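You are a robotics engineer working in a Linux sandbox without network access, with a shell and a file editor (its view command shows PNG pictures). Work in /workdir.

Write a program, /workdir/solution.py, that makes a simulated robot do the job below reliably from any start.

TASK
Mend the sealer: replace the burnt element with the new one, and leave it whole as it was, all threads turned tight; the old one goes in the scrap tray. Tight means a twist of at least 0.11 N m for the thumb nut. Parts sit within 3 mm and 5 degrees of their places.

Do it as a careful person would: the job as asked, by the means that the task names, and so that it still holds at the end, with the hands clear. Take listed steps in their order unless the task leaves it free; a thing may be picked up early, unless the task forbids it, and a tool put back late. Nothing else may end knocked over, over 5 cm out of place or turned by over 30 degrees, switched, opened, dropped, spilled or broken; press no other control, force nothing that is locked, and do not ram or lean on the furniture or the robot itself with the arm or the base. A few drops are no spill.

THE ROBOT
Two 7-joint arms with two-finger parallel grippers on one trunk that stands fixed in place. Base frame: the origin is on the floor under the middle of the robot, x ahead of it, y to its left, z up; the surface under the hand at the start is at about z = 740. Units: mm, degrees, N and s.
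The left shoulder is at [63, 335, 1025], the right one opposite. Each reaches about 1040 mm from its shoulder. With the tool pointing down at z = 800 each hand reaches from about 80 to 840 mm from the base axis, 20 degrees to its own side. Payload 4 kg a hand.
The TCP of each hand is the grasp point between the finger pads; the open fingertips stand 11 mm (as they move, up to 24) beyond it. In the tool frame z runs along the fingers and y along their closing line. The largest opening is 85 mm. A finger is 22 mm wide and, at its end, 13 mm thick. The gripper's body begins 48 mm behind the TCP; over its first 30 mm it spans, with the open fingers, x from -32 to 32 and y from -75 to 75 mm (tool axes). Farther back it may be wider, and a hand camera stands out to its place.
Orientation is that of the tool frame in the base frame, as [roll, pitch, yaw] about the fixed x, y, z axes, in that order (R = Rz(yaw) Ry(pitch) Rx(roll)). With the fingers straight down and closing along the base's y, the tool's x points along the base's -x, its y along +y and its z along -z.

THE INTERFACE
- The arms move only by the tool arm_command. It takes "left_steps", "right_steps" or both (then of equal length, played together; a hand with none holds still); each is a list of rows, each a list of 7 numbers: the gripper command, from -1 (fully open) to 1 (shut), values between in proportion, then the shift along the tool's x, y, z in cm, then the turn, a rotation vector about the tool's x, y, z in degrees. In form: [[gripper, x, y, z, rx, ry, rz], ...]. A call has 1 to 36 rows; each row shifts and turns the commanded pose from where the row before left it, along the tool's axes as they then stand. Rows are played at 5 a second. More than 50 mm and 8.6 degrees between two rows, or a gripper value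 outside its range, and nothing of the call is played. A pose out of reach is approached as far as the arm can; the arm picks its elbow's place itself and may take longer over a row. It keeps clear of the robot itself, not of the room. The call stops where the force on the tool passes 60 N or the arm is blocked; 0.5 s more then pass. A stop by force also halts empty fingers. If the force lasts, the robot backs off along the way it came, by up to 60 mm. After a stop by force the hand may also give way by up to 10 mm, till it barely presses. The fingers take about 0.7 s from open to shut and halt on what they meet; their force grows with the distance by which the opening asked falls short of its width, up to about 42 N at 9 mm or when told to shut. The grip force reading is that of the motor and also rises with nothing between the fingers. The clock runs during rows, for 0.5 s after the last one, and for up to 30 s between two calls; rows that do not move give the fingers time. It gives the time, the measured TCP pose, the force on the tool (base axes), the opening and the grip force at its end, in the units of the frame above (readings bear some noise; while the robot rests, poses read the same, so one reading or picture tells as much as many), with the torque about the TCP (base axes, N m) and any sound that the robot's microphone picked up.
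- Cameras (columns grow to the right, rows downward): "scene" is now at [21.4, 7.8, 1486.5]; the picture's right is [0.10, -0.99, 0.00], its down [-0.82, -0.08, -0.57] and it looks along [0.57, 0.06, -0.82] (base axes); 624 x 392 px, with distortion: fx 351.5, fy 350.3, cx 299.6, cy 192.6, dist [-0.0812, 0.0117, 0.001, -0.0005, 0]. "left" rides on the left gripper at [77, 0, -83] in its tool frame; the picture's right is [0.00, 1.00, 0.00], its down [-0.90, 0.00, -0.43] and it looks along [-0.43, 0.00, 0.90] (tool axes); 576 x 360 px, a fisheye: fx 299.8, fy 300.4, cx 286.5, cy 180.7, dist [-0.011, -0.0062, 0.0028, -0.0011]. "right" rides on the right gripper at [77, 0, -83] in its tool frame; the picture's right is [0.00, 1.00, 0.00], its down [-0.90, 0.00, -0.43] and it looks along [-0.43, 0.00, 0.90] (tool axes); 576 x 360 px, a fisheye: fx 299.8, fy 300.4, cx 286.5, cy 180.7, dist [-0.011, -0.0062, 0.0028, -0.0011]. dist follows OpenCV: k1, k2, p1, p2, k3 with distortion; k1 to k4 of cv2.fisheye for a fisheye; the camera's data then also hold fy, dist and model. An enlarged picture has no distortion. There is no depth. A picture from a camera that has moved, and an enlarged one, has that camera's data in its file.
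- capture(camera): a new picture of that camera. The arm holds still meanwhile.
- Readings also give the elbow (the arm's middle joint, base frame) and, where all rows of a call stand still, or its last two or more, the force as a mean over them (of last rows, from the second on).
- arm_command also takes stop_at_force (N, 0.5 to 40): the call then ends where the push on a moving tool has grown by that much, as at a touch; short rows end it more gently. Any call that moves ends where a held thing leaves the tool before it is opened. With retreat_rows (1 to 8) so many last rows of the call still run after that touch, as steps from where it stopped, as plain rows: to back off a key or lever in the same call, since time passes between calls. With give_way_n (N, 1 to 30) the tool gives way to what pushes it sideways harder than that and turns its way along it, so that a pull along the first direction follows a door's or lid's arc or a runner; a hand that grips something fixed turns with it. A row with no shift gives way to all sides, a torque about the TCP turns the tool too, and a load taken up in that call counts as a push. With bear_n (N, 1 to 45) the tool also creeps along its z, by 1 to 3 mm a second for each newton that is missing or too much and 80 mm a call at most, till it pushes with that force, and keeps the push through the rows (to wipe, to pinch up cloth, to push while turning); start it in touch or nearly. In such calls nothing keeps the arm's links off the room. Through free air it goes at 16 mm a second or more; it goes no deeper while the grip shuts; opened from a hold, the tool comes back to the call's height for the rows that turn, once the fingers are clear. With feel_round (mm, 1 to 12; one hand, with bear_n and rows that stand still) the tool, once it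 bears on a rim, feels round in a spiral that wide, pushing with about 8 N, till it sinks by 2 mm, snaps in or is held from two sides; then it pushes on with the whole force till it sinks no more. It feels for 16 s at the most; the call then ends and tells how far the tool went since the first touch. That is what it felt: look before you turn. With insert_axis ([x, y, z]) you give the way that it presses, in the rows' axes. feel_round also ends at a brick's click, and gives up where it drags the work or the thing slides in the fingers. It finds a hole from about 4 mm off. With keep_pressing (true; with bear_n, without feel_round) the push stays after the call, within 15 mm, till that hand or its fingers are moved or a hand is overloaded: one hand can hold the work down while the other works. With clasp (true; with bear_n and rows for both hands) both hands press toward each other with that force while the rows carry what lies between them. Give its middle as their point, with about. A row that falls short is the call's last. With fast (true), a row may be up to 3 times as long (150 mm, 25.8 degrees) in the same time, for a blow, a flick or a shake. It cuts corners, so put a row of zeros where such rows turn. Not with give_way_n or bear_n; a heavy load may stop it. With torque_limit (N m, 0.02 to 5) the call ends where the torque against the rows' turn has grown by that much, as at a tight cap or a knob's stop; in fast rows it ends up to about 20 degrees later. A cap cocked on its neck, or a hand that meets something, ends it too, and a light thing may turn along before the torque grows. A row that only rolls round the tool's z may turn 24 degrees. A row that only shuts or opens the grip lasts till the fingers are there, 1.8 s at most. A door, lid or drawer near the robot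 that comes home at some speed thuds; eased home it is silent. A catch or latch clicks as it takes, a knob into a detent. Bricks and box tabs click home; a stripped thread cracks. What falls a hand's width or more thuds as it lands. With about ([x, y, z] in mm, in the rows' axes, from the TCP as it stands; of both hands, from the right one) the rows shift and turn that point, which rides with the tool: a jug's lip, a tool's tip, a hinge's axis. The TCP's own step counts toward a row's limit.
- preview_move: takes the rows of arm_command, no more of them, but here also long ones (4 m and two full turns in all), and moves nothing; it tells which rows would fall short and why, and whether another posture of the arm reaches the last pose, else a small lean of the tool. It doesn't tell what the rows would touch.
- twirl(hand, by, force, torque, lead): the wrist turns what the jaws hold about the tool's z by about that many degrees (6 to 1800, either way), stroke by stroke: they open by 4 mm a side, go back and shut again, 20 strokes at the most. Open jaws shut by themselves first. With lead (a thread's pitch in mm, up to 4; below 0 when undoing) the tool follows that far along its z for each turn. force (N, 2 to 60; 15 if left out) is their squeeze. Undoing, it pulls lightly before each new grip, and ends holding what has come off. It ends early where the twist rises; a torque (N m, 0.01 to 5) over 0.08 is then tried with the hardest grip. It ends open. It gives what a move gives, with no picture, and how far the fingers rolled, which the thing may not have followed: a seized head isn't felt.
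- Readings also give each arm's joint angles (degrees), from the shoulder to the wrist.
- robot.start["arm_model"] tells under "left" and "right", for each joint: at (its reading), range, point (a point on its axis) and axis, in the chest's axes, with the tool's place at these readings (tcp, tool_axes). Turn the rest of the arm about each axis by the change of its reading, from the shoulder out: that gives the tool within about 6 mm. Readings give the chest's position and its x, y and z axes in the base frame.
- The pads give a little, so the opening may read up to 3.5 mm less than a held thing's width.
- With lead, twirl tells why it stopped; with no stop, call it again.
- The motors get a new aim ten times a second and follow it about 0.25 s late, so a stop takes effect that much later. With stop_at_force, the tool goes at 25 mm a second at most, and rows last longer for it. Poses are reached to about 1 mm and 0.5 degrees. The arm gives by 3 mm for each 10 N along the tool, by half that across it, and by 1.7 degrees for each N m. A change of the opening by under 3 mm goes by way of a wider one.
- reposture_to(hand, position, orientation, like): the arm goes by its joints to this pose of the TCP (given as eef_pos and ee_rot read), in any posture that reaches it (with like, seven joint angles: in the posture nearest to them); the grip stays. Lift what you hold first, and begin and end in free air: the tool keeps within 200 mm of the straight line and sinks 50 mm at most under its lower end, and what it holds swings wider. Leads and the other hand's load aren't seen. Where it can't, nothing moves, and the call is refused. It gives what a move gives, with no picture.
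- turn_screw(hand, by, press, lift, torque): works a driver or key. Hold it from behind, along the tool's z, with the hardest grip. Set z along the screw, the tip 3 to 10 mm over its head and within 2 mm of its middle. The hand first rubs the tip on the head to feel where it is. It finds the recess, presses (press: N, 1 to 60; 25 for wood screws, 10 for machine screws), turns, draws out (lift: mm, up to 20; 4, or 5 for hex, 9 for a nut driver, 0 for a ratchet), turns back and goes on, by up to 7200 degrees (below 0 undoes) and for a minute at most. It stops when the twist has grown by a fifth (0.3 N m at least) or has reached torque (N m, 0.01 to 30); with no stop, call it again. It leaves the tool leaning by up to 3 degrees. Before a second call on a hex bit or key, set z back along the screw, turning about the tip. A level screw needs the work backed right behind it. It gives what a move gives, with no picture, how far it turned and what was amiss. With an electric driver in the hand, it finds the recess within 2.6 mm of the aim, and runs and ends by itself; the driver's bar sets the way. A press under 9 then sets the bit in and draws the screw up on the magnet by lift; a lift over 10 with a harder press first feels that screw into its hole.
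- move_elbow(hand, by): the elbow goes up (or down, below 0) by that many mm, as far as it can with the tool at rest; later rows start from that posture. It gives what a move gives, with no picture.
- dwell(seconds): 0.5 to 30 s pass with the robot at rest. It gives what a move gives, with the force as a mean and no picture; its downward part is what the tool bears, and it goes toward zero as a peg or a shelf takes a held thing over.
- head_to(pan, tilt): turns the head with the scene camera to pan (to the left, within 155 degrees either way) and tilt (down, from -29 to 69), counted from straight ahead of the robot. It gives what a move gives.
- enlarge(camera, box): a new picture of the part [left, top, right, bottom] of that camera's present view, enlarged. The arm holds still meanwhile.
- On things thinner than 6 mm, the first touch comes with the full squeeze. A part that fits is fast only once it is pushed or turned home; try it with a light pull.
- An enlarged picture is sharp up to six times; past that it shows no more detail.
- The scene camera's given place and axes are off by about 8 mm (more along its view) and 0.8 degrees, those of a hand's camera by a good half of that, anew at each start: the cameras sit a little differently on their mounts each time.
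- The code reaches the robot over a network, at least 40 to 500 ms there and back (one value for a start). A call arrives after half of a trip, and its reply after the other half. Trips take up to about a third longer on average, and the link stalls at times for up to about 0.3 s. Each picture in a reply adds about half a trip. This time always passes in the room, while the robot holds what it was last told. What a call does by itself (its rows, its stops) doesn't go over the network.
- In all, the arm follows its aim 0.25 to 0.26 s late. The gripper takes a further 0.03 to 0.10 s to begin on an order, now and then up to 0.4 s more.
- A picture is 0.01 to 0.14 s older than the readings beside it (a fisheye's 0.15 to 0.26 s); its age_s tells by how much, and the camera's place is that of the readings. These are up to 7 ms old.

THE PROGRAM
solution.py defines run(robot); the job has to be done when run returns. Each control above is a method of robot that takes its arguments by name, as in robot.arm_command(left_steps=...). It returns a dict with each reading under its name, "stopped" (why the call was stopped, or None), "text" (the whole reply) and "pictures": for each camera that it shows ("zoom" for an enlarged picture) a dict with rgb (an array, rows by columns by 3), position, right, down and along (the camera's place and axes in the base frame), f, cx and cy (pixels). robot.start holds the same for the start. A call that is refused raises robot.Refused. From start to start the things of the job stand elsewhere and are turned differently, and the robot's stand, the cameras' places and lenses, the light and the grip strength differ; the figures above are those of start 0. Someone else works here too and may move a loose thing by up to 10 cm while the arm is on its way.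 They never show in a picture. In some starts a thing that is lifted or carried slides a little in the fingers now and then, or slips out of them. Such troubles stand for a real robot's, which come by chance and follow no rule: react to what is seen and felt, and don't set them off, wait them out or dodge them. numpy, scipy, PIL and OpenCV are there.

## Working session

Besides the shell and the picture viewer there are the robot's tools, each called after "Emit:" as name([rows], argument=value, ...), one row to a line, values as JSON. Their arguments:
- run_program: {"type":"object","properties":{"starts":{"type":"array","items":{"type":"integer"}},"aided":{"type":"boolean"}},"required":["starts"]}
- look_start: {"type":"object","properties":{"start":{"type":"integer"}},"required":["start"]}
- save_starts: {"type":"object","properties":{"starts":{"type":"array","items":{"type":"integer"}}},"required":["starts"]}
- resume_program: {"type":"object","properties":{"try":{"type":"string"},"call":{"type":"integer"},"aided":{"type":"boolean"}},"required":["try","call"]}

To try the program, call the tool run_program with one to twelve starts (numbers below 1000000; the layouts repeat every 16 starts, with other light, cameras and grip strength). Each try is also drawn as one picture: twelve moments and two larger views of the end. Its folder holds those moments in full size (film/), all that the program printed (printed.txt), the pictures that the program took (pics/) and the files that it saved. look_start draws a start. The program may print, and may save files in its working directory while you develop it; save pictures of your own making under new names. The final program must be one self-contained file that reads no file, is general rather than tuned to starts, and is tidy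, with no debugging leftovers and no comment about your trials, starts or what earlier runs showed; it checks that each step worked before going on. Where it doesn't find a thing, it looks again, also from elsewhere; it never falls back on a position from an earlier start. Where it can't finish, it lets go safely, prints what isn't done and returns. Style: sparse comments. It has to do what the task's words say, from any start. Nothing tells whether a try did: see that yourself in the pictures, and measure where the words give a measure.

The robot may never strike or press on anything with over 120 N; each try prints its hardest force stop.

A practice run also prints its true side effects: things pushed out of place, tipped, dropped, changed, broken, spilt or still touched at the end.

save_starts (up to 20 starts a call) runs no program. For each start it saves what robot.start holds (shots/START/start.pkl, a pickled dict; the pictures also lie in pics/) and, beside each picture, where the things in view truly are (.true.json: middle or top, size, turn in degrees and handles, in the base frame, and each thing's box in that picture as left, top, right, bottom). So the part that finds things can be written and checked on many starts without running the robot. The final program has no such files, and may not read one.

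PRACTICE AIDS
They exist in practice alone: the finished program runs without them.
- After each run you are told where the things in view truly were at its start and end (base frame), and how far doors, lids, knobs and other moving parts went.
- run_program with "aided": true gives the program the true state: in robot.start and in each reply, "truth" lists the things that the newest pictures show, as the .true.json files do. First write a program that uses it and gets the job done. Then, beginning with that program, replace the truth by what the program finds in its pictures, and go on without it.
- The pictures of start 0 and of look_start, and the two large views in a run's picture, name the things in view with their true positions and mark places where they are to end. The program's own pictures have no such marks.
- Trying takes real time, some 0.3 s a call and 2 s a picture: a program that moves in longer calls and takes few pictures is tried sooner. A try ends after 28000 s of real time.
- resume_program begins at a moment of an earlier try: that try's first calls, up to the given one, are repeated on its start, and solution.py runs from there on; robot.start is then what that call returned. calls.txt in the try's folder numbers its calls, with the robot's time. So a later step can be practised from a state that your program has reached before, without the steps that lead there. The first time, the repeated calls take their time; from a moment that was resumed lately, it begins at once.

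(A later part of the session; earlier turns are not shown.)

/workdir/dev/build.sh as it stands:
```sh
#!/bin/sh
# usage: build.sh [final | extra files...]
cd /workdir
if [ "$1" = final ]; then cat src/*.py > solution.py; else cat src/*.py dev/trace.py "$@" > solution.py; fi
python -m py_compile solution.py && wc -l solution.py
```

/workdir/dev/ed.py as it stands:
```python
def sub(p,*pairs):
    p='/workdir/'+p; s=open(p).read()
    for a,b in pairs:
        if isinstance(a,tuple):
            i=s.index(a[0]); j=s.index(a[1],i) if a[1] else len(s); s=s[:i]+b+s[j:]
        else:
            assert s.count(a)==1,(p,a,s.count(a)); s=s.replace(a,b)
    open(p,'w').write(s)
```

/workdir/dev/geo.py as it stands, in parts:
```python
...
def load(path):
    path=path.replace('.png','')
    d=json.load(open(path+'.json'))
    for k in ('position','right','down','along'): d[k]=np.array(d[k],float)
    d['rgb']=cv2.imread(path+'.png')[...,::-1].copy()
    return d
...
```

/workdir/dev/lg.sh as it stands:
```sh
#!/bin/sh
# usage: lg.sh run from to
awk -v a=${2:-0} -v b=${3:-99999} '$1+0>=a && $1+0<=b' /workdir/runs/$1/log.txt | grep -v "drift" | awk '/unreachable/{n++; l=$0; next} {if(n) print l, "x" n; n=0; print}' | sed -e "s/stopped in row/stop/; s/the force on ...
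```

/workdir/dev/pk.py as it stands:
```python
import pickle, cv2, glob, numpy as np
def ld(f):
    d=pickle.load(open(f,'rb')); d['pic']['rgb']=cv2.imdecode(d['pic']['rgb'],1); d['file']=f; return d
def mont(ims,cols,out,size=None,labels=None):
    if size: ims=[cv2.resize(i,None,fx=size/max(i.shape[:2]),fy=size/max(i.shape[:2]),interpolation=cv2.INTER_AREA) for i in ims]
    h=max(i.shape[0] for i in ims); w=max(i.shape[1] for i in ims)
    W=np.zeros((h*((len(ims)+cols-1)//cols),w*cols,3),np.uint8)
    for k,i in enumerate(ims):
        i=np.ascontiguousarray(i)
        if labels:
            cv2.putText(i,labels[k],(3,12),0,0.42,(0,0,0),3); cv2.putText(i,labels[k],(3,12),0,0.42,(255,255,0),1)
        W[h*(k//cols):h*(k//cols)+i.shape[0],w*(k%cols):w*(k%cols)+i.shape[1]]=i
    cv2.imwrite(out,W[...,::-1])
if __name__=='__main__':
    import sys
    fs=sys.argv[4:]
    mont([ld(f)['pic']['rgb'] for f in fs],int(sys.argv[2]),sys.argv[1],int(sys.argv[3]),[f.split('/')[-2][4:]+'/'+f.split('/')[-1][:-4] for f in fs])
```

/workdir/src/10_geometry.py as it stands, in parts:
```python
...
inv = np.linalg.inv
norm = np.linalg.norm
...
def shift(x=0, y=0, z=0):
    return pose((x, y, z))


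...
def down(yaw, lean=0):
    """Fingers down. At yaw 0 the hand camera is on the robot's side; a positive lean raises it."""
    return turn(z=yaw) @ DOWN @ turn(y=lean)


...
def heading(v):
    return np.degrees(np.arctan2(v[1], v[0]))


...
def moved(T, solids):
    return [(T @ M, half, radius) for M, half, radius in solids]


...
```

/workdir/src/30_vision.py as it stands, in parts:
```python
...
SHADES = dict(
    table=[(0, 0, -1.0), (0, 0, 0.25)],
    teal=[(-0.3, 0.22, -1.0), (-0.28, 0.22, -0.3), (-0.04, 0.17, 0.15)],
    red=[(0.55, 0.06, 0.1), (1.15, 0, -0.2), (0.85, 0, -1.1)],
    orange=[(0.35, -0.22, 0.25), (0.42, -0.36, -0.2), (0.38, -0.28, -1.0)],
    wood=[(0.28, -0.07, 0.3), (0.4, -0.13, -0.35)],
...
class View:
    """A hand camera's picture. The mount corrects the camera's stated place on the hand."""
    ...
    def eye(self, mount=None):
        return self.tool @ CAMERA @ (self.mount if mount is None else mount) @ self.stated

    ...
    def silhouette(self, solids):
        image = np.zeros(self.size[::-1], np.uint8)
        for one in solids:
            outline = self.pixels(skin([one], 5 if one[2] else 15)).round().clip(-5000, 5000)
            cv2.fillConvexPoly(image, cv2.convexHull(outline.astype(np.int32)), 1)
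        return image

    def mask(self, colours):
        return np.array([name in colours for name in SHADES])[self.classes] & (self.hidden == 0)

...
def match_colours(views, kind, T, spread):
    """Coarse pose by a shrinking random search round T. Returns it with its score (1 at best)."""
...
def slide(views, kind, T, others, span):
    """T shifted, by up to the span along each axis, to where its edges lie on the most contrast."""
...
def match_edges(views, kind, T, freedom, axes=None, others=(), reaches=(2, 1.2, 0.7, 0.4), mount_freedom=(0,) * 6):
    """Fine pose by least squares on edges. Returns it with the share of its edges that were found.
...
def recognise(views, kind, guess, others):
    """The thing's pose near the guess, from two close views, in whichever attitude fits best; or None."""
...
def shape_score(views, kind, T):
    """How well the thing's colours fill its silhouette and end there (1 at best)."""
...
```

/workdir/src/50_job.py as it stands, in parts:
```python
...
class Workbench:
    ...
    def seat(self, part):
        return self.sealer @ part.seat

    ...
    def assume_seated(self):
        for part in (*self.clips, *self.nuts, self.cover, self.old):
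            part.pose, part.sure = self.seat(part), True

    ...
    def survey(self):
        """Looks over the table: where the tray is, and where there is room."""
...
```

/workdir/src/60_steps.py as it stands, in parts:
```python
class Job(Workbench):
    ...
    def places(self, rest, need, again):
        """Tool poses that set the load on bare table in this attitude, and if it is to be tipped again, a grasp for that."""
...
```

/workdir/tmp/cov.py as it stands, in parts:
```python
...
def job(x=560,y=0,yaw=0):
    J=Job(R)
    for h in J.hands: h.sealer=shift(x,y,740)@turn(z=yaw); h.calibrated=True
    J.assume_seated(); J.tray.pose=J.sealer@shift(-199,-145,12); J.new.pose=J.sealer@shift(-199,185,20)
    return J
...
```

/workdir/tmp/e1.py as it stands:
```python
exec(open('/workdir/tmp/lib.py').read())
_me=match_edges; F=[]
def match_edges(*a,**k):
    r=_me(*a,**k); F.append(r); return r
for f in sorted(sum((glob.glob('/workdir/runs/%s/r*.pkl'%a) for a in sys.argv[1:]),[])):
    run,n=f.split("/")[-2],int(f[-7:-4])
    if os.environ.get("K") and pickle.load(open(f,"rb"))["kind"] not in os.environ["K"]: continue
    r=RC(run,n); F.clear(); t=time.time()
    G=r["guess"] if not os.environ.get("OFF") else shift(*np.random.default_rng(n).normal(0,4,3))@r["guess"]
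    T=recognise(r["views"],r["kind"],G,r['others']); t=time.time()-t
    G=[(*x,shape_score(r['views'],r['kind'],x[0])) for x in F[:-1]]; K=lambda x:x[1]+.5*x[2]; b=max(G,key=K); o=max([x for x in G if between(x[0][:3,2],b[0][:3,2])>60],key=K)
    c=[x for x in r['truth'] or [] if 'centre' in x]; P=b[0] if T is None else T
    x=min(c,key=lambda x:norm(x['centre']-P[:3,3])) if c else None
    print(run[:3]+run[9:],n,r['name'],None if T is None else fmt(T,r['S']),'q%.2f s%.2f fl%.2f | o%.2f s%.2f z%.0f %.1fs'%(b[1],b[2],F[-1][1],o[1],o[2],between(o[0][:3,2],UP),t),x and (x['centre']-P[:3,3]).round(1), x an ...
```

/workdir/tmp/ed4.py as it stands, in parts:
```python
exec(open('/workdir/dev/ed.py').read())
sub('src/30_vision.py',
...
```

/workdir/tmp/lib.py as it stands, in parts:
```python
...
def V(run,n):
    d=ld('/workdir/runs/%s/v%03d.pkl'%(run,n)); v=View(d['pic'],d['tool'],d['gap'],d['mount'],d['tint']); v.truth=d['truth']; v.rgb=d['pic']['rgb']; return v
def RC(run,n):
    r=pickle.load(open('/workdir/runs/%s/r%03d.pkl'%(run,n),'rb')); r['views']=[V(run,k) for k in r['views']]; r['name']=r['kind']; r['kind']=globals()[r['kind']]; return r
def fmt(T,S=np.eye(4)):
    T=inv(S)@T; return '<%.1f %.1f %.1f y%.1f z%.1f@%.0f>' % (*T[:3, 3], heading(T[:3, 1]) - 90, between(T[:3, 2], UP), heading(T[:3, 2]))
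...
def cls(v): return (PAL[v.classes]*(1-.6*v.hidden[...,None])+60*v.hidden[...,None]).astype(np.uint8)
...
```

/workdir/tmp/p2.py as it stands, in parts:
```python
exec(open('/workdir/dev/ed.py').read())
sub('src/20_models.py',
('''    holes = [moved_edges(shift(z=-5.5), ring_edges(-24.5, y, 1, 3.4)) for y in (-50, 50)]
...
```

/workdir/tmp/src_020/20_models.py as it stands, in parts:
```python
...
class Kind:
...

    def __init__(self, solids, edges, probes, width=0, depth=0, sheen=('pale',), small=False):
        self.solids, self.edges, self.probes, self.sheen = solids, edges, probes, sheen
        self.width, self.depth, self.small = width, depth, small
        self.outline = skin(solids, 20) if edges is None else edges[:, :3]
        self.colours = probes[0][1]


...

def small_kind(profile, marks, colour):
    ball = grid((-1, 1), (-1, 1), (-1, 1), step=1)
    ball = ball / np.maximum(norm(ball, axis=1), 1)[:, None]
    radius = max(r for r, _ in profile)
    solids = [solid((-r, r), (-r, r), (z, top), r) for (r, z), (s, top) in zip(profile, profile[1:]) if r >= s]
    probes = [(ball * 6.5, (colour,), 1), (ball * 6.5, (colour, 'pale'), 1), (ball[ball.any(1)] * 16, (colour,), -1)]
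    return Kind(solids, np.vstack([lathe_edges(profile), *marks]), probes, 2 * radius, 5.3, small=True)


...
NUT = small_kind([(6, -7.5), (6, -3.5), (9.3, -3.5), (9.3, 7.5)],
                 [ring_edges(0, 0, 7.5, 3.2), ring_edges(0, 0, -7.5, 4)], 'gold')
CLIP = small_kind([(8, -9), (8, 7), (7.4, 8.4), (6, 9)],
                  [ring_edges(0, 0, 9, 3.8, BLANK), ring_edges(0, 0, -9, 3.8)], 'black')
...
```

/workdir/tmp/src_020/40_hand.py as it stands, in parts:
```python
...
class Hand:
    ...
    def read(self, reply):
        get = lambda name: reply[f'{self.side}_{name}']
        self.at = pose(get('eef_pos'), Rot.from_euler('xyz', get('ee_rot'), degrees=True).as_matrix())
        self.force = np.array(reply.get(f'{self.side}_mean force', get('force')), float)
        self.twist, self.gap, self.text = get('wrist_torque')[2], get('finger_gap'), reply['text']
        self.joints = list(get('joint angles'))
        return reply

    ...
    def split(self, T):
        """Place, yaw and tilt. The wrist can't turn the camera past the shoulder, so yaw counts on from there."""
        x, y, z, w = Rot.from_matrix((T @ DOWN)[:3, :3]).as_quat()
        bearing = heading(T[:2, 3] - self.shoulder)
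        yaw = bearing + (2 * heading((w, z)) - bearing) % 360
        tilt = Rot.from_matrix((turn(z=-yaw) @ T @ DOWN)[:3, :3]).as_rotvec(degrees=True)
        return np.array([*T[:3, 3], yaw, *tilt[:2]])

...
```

```bash
cd /workdir/tmp; cat > pl.py <<'E'
from cov import *
sys.path.insert(0,'/workdir/dev'); from pk import ld
def V(run,n):
    d=ld('/workdir/runs/%s/v%03d.pkl'%(run,n)); v=View(d['pic'],d['tool'],d['gap'],d['mount'],d['tint']); v.rgb=d['pic']['rgb']; return v
run='020_start36'
S=pickle.load(open('/workdir/runs/%s/r062.pkl'%run,'rb'))['S']; print(S[:3,3])
J=job(); 
for h in J.hands: h.sealer=S
J.assume_seated()
for p in J.clips+J.nuts: p.pose=S@shift(-110,p.seat[1,3],8)
J.cover.pose=S@shift(-50,-260,7.5)
v=V(run,64); J.overlook=lambda:None; J.hand.look=lambda:v; J.survey()
J.old.pose=J.tray.pose
h=J.hand; h.load=J.new; h.gap=14; h.aim=h.at=S@shift(-110,75,60)@down(90); h.grip=inv(h.at)@S@shift(-110,51,40)
for need in (34,24):
    t=time.time(); W=list(J.places(S,need,False)); print(need,[np.round((inv(S)@w[0]@h.grip)[:3,3]).tolist()+[round(heading((inv(S)@w[0]@h.grip)[:3,1]))] for w in W],time.time()-t)
im=np.clip(J.room*4,0,255).astype(np.uint8)[::-1,::-1]
cv2.imwrite('o.png',np.hstack([cv2.resize(im,None,fx=2,fy=2)[...,None].repeat(3,2),v.rgb[...,::-1]]))
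E
python pl.py
```

```text
[ 633.86232505 -110.03185957  740.3063781 ]
34 [] 0.05824017524719238
24 [[-240.0, 300.0, 2.0, 90], [-240.0, 310.0, 2.0, 90], [-240.0, 320.0, 2.0, 90], [-240.0, 340.0, 2.0, -90]] 0.3932507038116455
```

View /workdir/tmp/o.png

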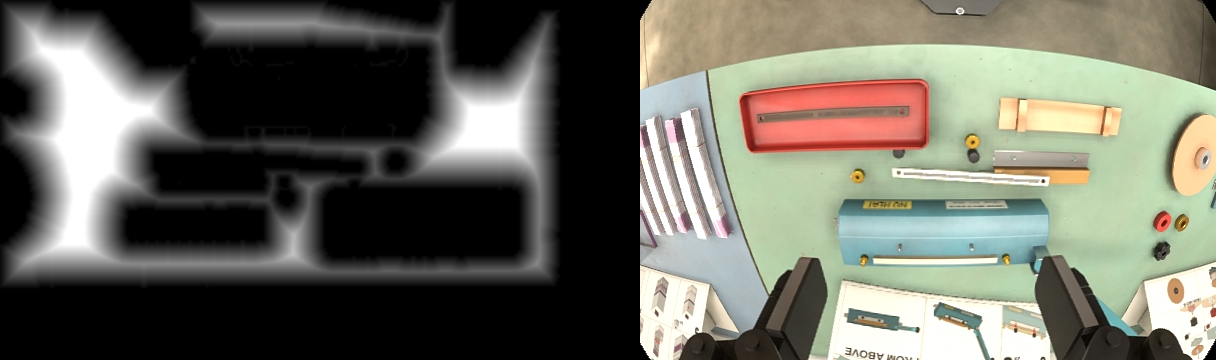

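```bash
cd /workdir; K=CLIP timeout 500 python tmp/e1.py '020_start33' | cut -c1-130 | head -24; dev/build.sh final; python -m pyflakes solution.py 2>&1 | head; awk 'length>130' solution.py | wc -l
```

```text
02033 19 CLIP <-110.5 49.6 8.7 y0.0 z0.0@71> q0.58 s0.61 fl0.55 | o0.37 s0.60 z179 1.1s [-0.2  0.6  1.1] 0
02033 23 CLIP <-110.2 -49.8 9.6 y0.0 z0.0@166> q0.57 s0.59 fl0.57 | o0.38 s0.59 z179 1.1s [-0.6 -0.1  0.1] 0
02033 66 CLIP <-116.8 -44.9 9.4 y-180.2 z180.0@-51> q0.60 s0.64 fl0.58 | o0.35 s0.63 z0 1.1s [0.5 0.3 0.3] 180
02033 70 CLIP <-98.1 -169.8 6.4 y-239.6 z90.0@120> q0.57 s0.85 fl0.50 | o0.50 s0.86 z89 1.1s [0.4 1.1 2.3] 89
02033 74 CLIP <-59.3 -200.8 9.4 y-180.1 z180.0@-78> q0.56 s0.60 fl0.54 | o0.34 s0.60 z1 1.0s [-0.4  0.   0.3] 180
02033 78 CLIP <-109.5 -159.1 9.8 y-239.2 z90.0@121> q0.61 s0.85 fl0.50 | o0.50 s0.83 z89 1.0s [-0.1  0.5 -1.1] 89
02033 82 CLIP <-70.2 -181.1 9.0 y-180.3 z180.0@-151> q0.53 s0.74 fl0.53 | o0.36 s0.71 z0 1.1s None None
02033 86 CLIP <-108.0 -211.3 9.2 y-240.4 z90.0@120> q0.69 s0.84 fl0.66 | o0.67 s0.82 z89 1.1s [ 0.3 -0.3 -0.5] 89
02033 88 CLIP <-108.2 -211.5 9.4 y-240.4 z90.0@120> q0.65 s0.85 fl0.58 | o0.59 s0.82 z89 1.1s [ 0.4 -0.1 -0.7] 89
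02033 92 CLIP <-89.8 189.6 8.8 y-180.1 z180.0@161> q0.66 s0.65 fl0.65 | o0.50 s0.64 z1 1.1s None None
02033 96 CLIP <-107.7 -151.1 9.3 y-239.9 z90.0@120> q0.67 s0.88 fl0.54 | o0.56 s0.86 z89 1.1s [ 0.1 -0.5 -0.6] 89
02033 100 CLIP <-150.1 31.5 6.9 y59.1 z90.0@59> q0.62 s0.85 fl0.60 | o0.61 s0.86 z89 1.1s [0.  0.  1.8] 89
02033 104 CLIP <-80.3 -175.0 10.1 y-180.3 z180.0@-4> q0.63 s0.57 fl0.62 | o0.42 s0.57 z0 1.0s [-0.3  0.4 -0.4] 180
02033 108 CLIP <-110.4 -201.0 9.2 y-59.4 z90.0@121> q0.69 s0.86 fl0.60 | o0.61 s0.84 z89 1.0s [-0.3  0.4 -0.5] 89
02033 110 CLIP None q0.57 s0.69 fl0.33 | o0.33 s0.72 z86 1.0s [0.  0.7 0.6] 89
02033 114 CLIP <-139.1 19.4 8.8 y-268.6 z90.0@91> q0.59 s0.79 fl0.69 | o0.52 s0.80 z82 1.0s [-0.1  0.1 -0.1] 89
02033 119 CLIP <-31.9 -46.7 78.0 y0.0 z68.4@0> q0.69 s0.71 fl0.17 | o0.24 s0.85 z83 1.0s [ 19.6  45.9 -12.3] 0
02033 123 CLIP None q0.15 s0.60 fl0.11 | o0.18 s0.50 z88 1.1s [  8.5  47.7 -12. ] 0
02033 126 CLIP None q0.24 s0.72 fl0.24 | o0.29 s0.61 z87 1.0s [ 10.8  49.5 -14.9] 0
02033 128 CLIP <-25.7 -10.2 62.8 y0.1 z69.7@0> q0.42 s0.81 fl0.10 | o0.17 s0.91 z89 1.0s [13.5  9.4  2.9] 0
02033 132 CLIP None q0.25 s0.95 fl0.23 | o0.26 s0.89 z82 0.9s [15.9 19.8 10.3] 0
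02033 135 CLIP <-90.1 188.7 8.7 y0.7 z0.0@156> q0.63 s0.65 fl0.63 | o0.44 s0.64 z179 1.0s [ 0.2 -0.4  1. ] 0
02033 139 CLIP <-109.4 100.0 8.8 y0.4 z0.0@122> q0.63 s0.61 fl0.60 | o0.39 s0.61 z179 1.1s [-0.7  0.2  0.9] 0
02033 141 CLIP <-109.4 100.0 8.7 y0.4 z0.0@160> q0.59 s0.62 fl0.55 | o0.38 s0.62 z179 1.0s [-0.7  0.2  1. ] 0
1654 solution.py
python3.13: No module named pyflakes
0
```

```bash
cd /workdir; dev/lg.sh 020_start33 1960 2300 | grep -v "survey\|let_go\|lift " | cut -c1-150 | head -60; python dev/pk.py tmp/o.png 4 330 runs/020_start33/v119.pkl runs/020_start33/v120.pkl runs/020_start33/v128.pkl runs/020_start33/v129.pkl
```

```text
1965.3 put_down False R 
1969.6 lower <-140.0 19.8 26.6 y90.0 z179.9@90> R 
1973.5 ~ <-139.2 19.8 26.2 y-269.8 z179.8@117> [-0.2 -0.1 0.7] tz 0.00 gap 15.7 ['stop 7 : force
1975.6 inspect clip-50 <-139.3 20.0 7.6 y-269.6 z89.9@90> R 
1987.8 v114 best (<-139.1 19.9 8.9 y-266.0 z82.6@94> 0.59) flat 0.69 other 0.52 true clip [-0. -0.4 -0.2] tilt 89
1987.8 inspect -> <-139.1 19.4 8.8 y-268.6 z90.0@91>
1987.8 move_aside clip-50 R 
1993.2 reposture [-0.9, 11.2, -60.4, 97.1, 10.2, 77.8, 118.8]
1996.0 now [28.6, 5.9, -23.2, 98.5, 2.4, 76.3, 127.8]
2001.6 seize clip-50 <-139.3 28.6 29.9 y-88.6 z160.0@-89> R 
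2001.6 fit (<-139.2 19.9 8.6 y-268.6 z90.0@91> 0.66) 
2001.6 fit (<-139.2 20.1 8.7 y-268.6 z90.0@91> 0.65) 
2012.4 put_down True R 
2012.4 unreachable <-228.1 40.0 23.7 y-180.0 z122.0@-0> right hand would fall short: row 4, 5, 6, 7, 8 (row 4: joint 4 at its end (1 is at the shoulde
2022.2 lower <-108.1 190.0 23.7 y-180.0 z122.0@-0> R 
2022.2 INJECT
2025.9 !! lower the cover clip slipped out
2025.9 recover R 
2035.2 reposture [-12.4, 27.8, -91.8, 97.9, 28.2, 83.7, 97.3]
2039.3 now [32.4, 5.5, -18.9, 98.7, 1.8, 76.2, 128.5]
2039.3 press_on clip-50 R 
2041.2 inspect clip-50 <-36.5 -49.4 77.3 y-6.0 z0.0@0> R 
2048.7 v119 best (<-31.9 -46.7 78.0 y0.0 z68.4@0> 0.69) flat 0.17 other 0.24 true cover [ 19.6 45.9 -12.3] tilt 0
2048.7 inspect -> <-31.9 -46.7 78.0 y0.0 z68.4@0>
2048.7 fetch clip-50 R 
2048.7 park clip-50 R 
2048.7 move_aside clip-50 R 
2061.7 seize clip-50 <-22.8 -46.7 99.2 y-180.0 z160.0@-180> R 
2061.7 fit (<-32.4 -46.4 78.2 y0.0 z68.4@0> 0.05) 
2061.7 fit (<-32.9 -50.0 77.9 y0.0 z68.4@0> 0.05) 
2061.7 !! seize the cover clip is not where it was
2061.7 recover R 
2071.0 press_on clip-50 R 
2071.0 inspect clip-50 <-31.9 -46.7 78.0 y0.0 z68.4@0> R 
2077.9 v123 best (<-19.3 -40.8 69.2 y-269.3 z88.2@91> 0.18) flat 0.11 other 0.18 true cover [ 7. 40. -3.5] tilt 0
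2084.2 inspect clip-50 <-37.3 -48.2 78.1 y14.6 z0.0@0> R 
2092.7 v126 best (<-20.5 -44.3 77.7 y-180.0 z87.1@-180> 0.29) flat 0.24 other 0.24 true cover [ 8.2 43.5 -12. ] tilt 0
2092.7 inspect clip-50 <-30.1 -16.4 67.7 y3.9 z0.0@0> R 
2100.5 v128 best (<-25.7 -10.2 62.8 y0.1 z69.7@0> 0.42) flat 0.10 other 0.17 true cover [13.5 9.4 2.9] tilt 0
2100.5 inspect -> <-25.7 -10.2 62.8 y0.1 z69.7@0>
2100.5 fetch clip-50 R 
2100.5 park clip-50 R 
2100.5 move_aside clip-50 R 
2105.8 take clip-50 R 
2113.9 seize clip-50 <-25.7 -10.2 85.3 y-179.9 z180.0@0> R 
2113.9 fit (<-26.2 -10.3 62.8 y0.1 z69.7@0> -0.08) 
2113.9 fit (<-20.7 -9.0 62.8 y0.1 z69.7@0> -0.04) 
2113.9 !! seize the cover clip is not where it was
2113.9 recover R 
2123.0 press_on clip-50 R 
2123.0 change_hands R 
2134.7 inspect clip-50 <-25.6 -10.5 62.9 y0.7 z69.7@1> L 
2144.0 v132 best (<-22.7 -23.1 64.1 y-190.7 z82.0@169> 0.26) flat 0.23 other 0.25 true cover [10.7 22.1 1.6] tilt 0
2152.6 inspect clip-50 <-88.2 190.0 7.1 y-233.0 z0.0@0> L 
2161.0 v135 best (<-90.0 188.7 8.9 y0.5 z0.7@-38> 0.63) flat 0.63 other 0.44 true clip [ 0.1 -0.4 0.8] tilt 0
2161.0 inspect -> <-90.1 188.7 8.7 y0.7 z0.0@156>
2161.0 fetch clip-50 L 
2161.0 move_aside clip-50 L 
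2167.9 take clip-50 L 
2172.5 seize clip-50 <-90.1 188.7 27.4 y0.0 z180.0@0> L 
```

View /workdir/tmp/o.png

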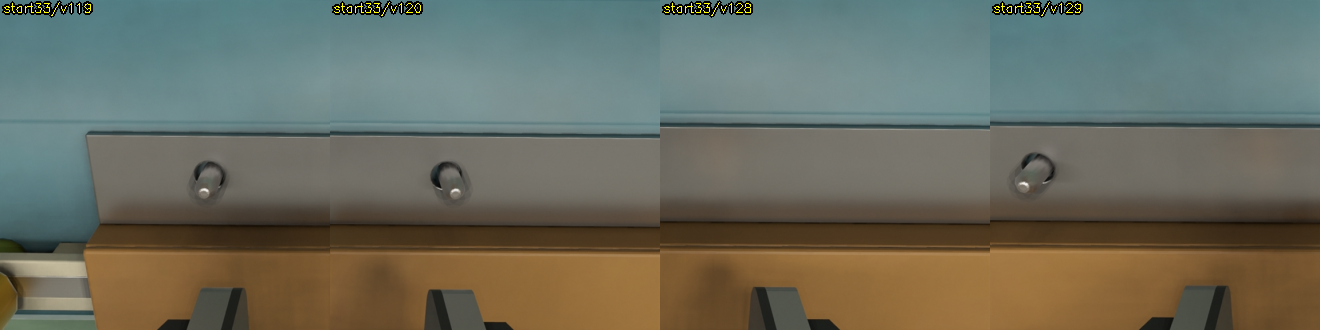

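```bash
cd /workdir; cat > tmp/e5.py <<'E'
exec(open('/workdir/tmp/lib.py').read())
from multiprocessing import Pool
def one(f):
    run,n=f.split("/")[-2],int(f[-7:-4])
    if pickle.load(open(f,"rb"))["kind"] not in ('CLIP','NUT'): return
    r=RC(run,n); kind=r['kind']
    T=recognise(r["views"],kind,r['guess'],r['others'])
    if T is None: return
    own=[];out=[]
    for v in r['views']:
        ins=v.silhouette(moved(T,kind.solids))>0
        band = 4 * v.focal[0] / norm(T[:3, 3] - v.eye()[:3, 3]); away = cv2.distanceTransform(1 - ins.astype(np.uint8), cv2.DIST_L2, 3); ring=(away > band / 6) & (away < band)
        own.append(v.mask(kind.colours)[ins].sum()/(1+(v.hidden[ins]==0).sum()))
        out.append(v.mask(kind.colours+kind.sheen)[ring].sum()/(1+(v.hidden[ring]==0).sum()))
    c=[x for x in r['truth'] or [] if 'centre' in x and ('clip' in x['name'] or 'nut' in x['name'])]
    d=min([norm(x['centre']-T[:3,3]) for x in c],default=-1)
    return run[:3]+run[9:],n,r['name'],fmt(T,r['S']),round(float(np.mean(own)),2),round(float(np.mean(out)),2),round(float(d),1),round(shape_score(r['views'],kind,T),2)
F=sorted(sum((glob.glob('/workdir/runs/%s/r*.pkl'%a) for a in sys.argv[1:]),[]))
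with Pool(2) as p: R=[x for x in p.map(one,F,4) if x]
pickle.dump(R,open('/workdir/tmp/e5.pkl','wb'))
print(len(R))
for x in sorted(R,key=lambda x:x[4])[:14]: print(x)
print('far'); 
for x in R:
    if x[6]>4: print(x)
E
OMP_NUM_THREADS=1 timeout 570 python tmp/e5.py '020*' '019*'
```

```text
226
('02033', 128, 'CLIP', '<-25.7 -10.2 62.8 y0.1 z69.7@0>', 0.16, 0.39, 98.3, np.float64(0.81))
('02033', 119, 'CLIP', '<-31.9 -46.7 78.0 y0.0 z68.4@0>', 0.24, 0.36, 65.2, np.float64(0.71))
('01918', 75, 'CLIP', '<-144.2 -45.1 7.6 y-180.2 z180.0@180>', 0.35, 0.0, 1.6, np.float64(0.35))
('02036', 123, 'CLIP', '<-145.7 -50.0 9.6 y-0.2 z0.0@-1>', 0.46, 0.0, 1.2, np.float64(0.46))
('01926', 26, 'CLIP', '<-97.2 -46.5 9.5 y-0.2 z0.0@-95>', 0.52, 0.0, 0.5, np.float64(0.52))
('02036', 120, 'CLIP', '<-146.4 -50.2 10.4 y-0.3 z0.0@73>', 0.54, 0.01, 0.8, np.float64(0.54))
('02036', 114, 'CLIP', '<-145.6 -50.5 9.8 y-0.0 z0.0@99>', 0.55, 0.01, 1.2, np.float64(0.54))
('02033', 104, 'CLIP', '<-80.3 -175.0 10.1 y-180.3 z180.0@-4>', 0.57, 0.0, 0.6, np.float64(0.57))
('02036', 117, 'CLIP', '<-145.9 -50.6 9.5 y0.1 z0.0@148>', 0.57, 0.02, 0.8, np.float64(0.55))
('02042', 23, 'CLIP', '<-111.6 -50.3 9.7 y-0.3 z0.0@-159>', 0.57, 0.0, 0.4, np.float64(0.57))
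('01921', 19, 'CLIP', '<-110.9 49.9 9.7 y0.0 z0.0@12>', 0.58, 0.0, 0.4, np.float64(0.59))
('01922', 23, 'CLIP', '<-111.2 -50.4 9.2 y-0.2 z0.0@170>', 0.58, 0.0, 0.8, np.float64(0.58))
('01924', 22, 'CLIP', '<-110.8 49.7 9.6 y0.4 z0.0@-153>', 0.58, 0.0, 1.1, np.float64(0.58))
('01925', 22, 'CLIP', '<-109.8 -49.9 9.5 y0.1 z0.0@19>', 0.58, 0.0, 1.2, np.float64(0.58))
far
('02033', 119, 'CLIP', '<-31.9 -46.7 78.0 y0.0 z68.4@0>', 0.24, 0.36, 65.2, np.float64(0.71))
('02033', 128, 'CLIP', '<-25.7 -10.2 62.8 y0.1 z69.7@0>', 0.16, 0.39, 98.3, np.float64(0.81))
```

```bash
cd /workdir; python - <<'E'
import pickle,numpy as np
R=pickle.load(open('tmp/e5.pkl','rb'))
for k in ('CLIP','NUT'):
    X=[x for x in R if x[2]==k and x[6]<4]
    print(k,len(X),'max shape-own',sorted(round(float(x[7]-x[4]),2) for x in X)[-5:],'min shape',sorted(float(x[7]) for x in X)[:8],'min own',sorted(x[4] for x in X)[:4])
E
```

```text
CLIP 116 max shape-own [0.01, 0.01, 0.01, 0.02, 0.05] min shape [0.35, 0.46, 0.51, 0.52, 0.54, 0.54, 0.55, 0.56] min own [0.35, 0.46, 0.52, 0.54]
NUT 108 max shape-own [0.19, 0.19, 0.23, 0.26, 0.26] min shape [0.88, 0.89, 0.89, 0.9, 0.9, 0.92, 0.92, 0.92] min own [0.66, 0.71, 0.74, 0.74]
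```

```bash
cd /workdir; cat > tmp/e6.py <<'E'
exec(open('/workdir/tmp/lib.py').read())
ims=[]
for run,n in (('019_start18',75),('020_start36',98),('020_start36',123),('019_start26',26),('020_start33',119)):
    r=RC(run,n); v=r['views'][0]
    T=max((match_edges(r['views'],CLIP,slide(r['views'],CLIP,match_colours(r['views'],CLIP,shift(*r['guess'][:3,3]),(9,9,4,0,0,0))[0],r['others'],(4.5,)*3),(2,2,2,8,8,0),others=r['others']),),key=lambda f:f[1])[0]
    ins=v.silhouette(moved(T,CLIP.solids))>0
    print(run,n,{k:round(float((v.classes[ins]==i).mean()),2) for i,k in enumerate(SHADES) if (v.classes[ins]==i).mean()>0.02}, round(shape_score(r['views'],CLIP,T),2))
    ims.append(np.vstack([cv2.resize(v.rgb,(220,200)),cv2.resize(cls(v),(220,200))]))
cv2.imwrite('/workdir/tmp/o.png',np.hstack(ims)[...,::-1])
E
python tmp/e6.py
```

```text
019_start18 75 {'table': 0.61, 'black': 0.39} 0.25
020_start36 98 {'table': 0.54, 'black': 0.42, 'brown': 0.03} 0.12
020_start36 123 {'table': 0.06, 'red': 0.43, 'black': 0.47, 'brown': 0.03} 0.47
019_start26 26 {'table': 0.45, 'gold': 0.02, 'black': 0.52} 0.52
020_start33 119 {'black': 0.29, 'brown': 0.18, 'pale': 0.51} 0.72
```

View /workdir/tmp/o.png

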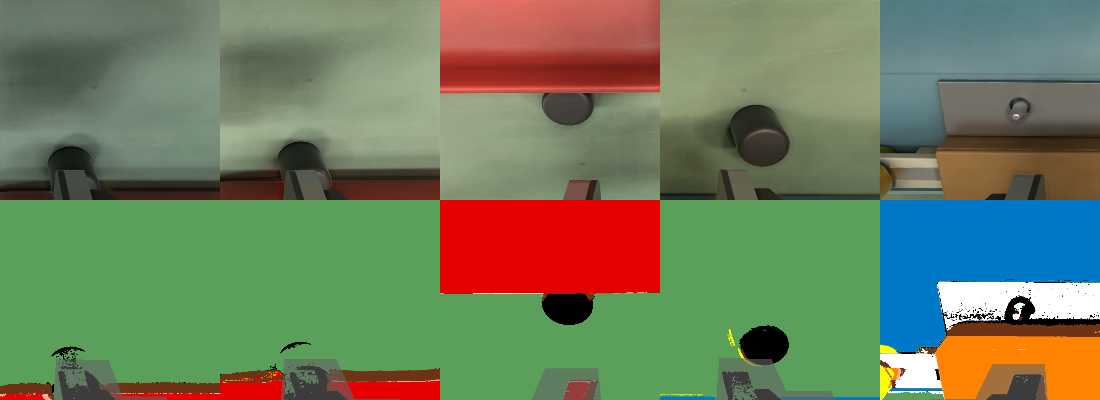

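```bash
cd /workdir; python - <<'E'
exec(open('/workdir/dev/ed.py').read())
sub('src/20_models.py',("def small_kind(profile, marks, colour):","def small_kind(profile, marks, colour, sheen=()):"),
("(ball * 6.5, (colour, 'pale'), 1)","(ball * 6.5, (colour, *sheen), 1)"),
("probes, 2 * radius, 5.3, small=True)","probes, 2 * radius, 5.3, sheen, small=True)"),
("-7.5, 4)], 'gold')","-7.5, 4)], 'gold', ('pale',))"),
("sheen=('pale',), small=False","sheen=(), small=False"))
E
cp tmp/e5.pkl tmp/e5_old.pkl; OMP_NUM_THREADS=1 timeout 570 python tmp/e5.py '020*' '019*' | cut -c1-110 | (head -5; echo; tail -2); python - <<'E'
import pickle
A={x[:2]:x for x in pickle.load(open('/workdir/tmp/e5_old.pkl','rb'))};B={x[:2]:x for x in pickle.load(open('/workdir/tmp/e5.pkl','rb'))}
print('lost',[A[k][:4] for k in A if k not in B],'gained',[B[k][:4] for k in B if k not in A])
print([(k,A[k][3],B[k][3]) for k in A if k in B and abs(float(A[k][3].split('z')[1].split('@')[0])-float(B[k][3].split('z')[1].split('@')[0]))>8])
E
dev/build.sh final
```

```text
225
('01918', 75, 'CLIP', '<-144.2 -45.1 7.6 y-180.2 z180.0@180>', 0.35, 0.0, 1.6, np.float64(0.35))
('02036', 123, 'CLIP', '<-145.7 -50.0 9.6 y-0.2 z0.0@-1>', 0.46, 0.0, 1.2, np.float64(0.46))
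('01926', 26, 'CLIP', '<-97.2 -46.5 9.5 y-0.2 z0.0@81>', 0.51, 0.0, 0.5, np.float64(0.51))
('02036', 120, 'CLIP', '<-146.4 -50.2 10.3 y-0.1 z0.0@-84>', 0.54, 0.01, 0.8, np.float64(0.53))

lost [('02033', 119, 'CLIP', '<-31.9 -46.7 78.0 y0.0 z68.4@0>'), ('02033', 128, 'CLIP', '<-25.7 -10.2 62.8 y0.1 z69.7@0>')] gained [('02033', 110, 'CLIP', '<-108.4 -202.6 8.2 y-239.8 z90.0@120>')]
[]
1654 solution.py
```

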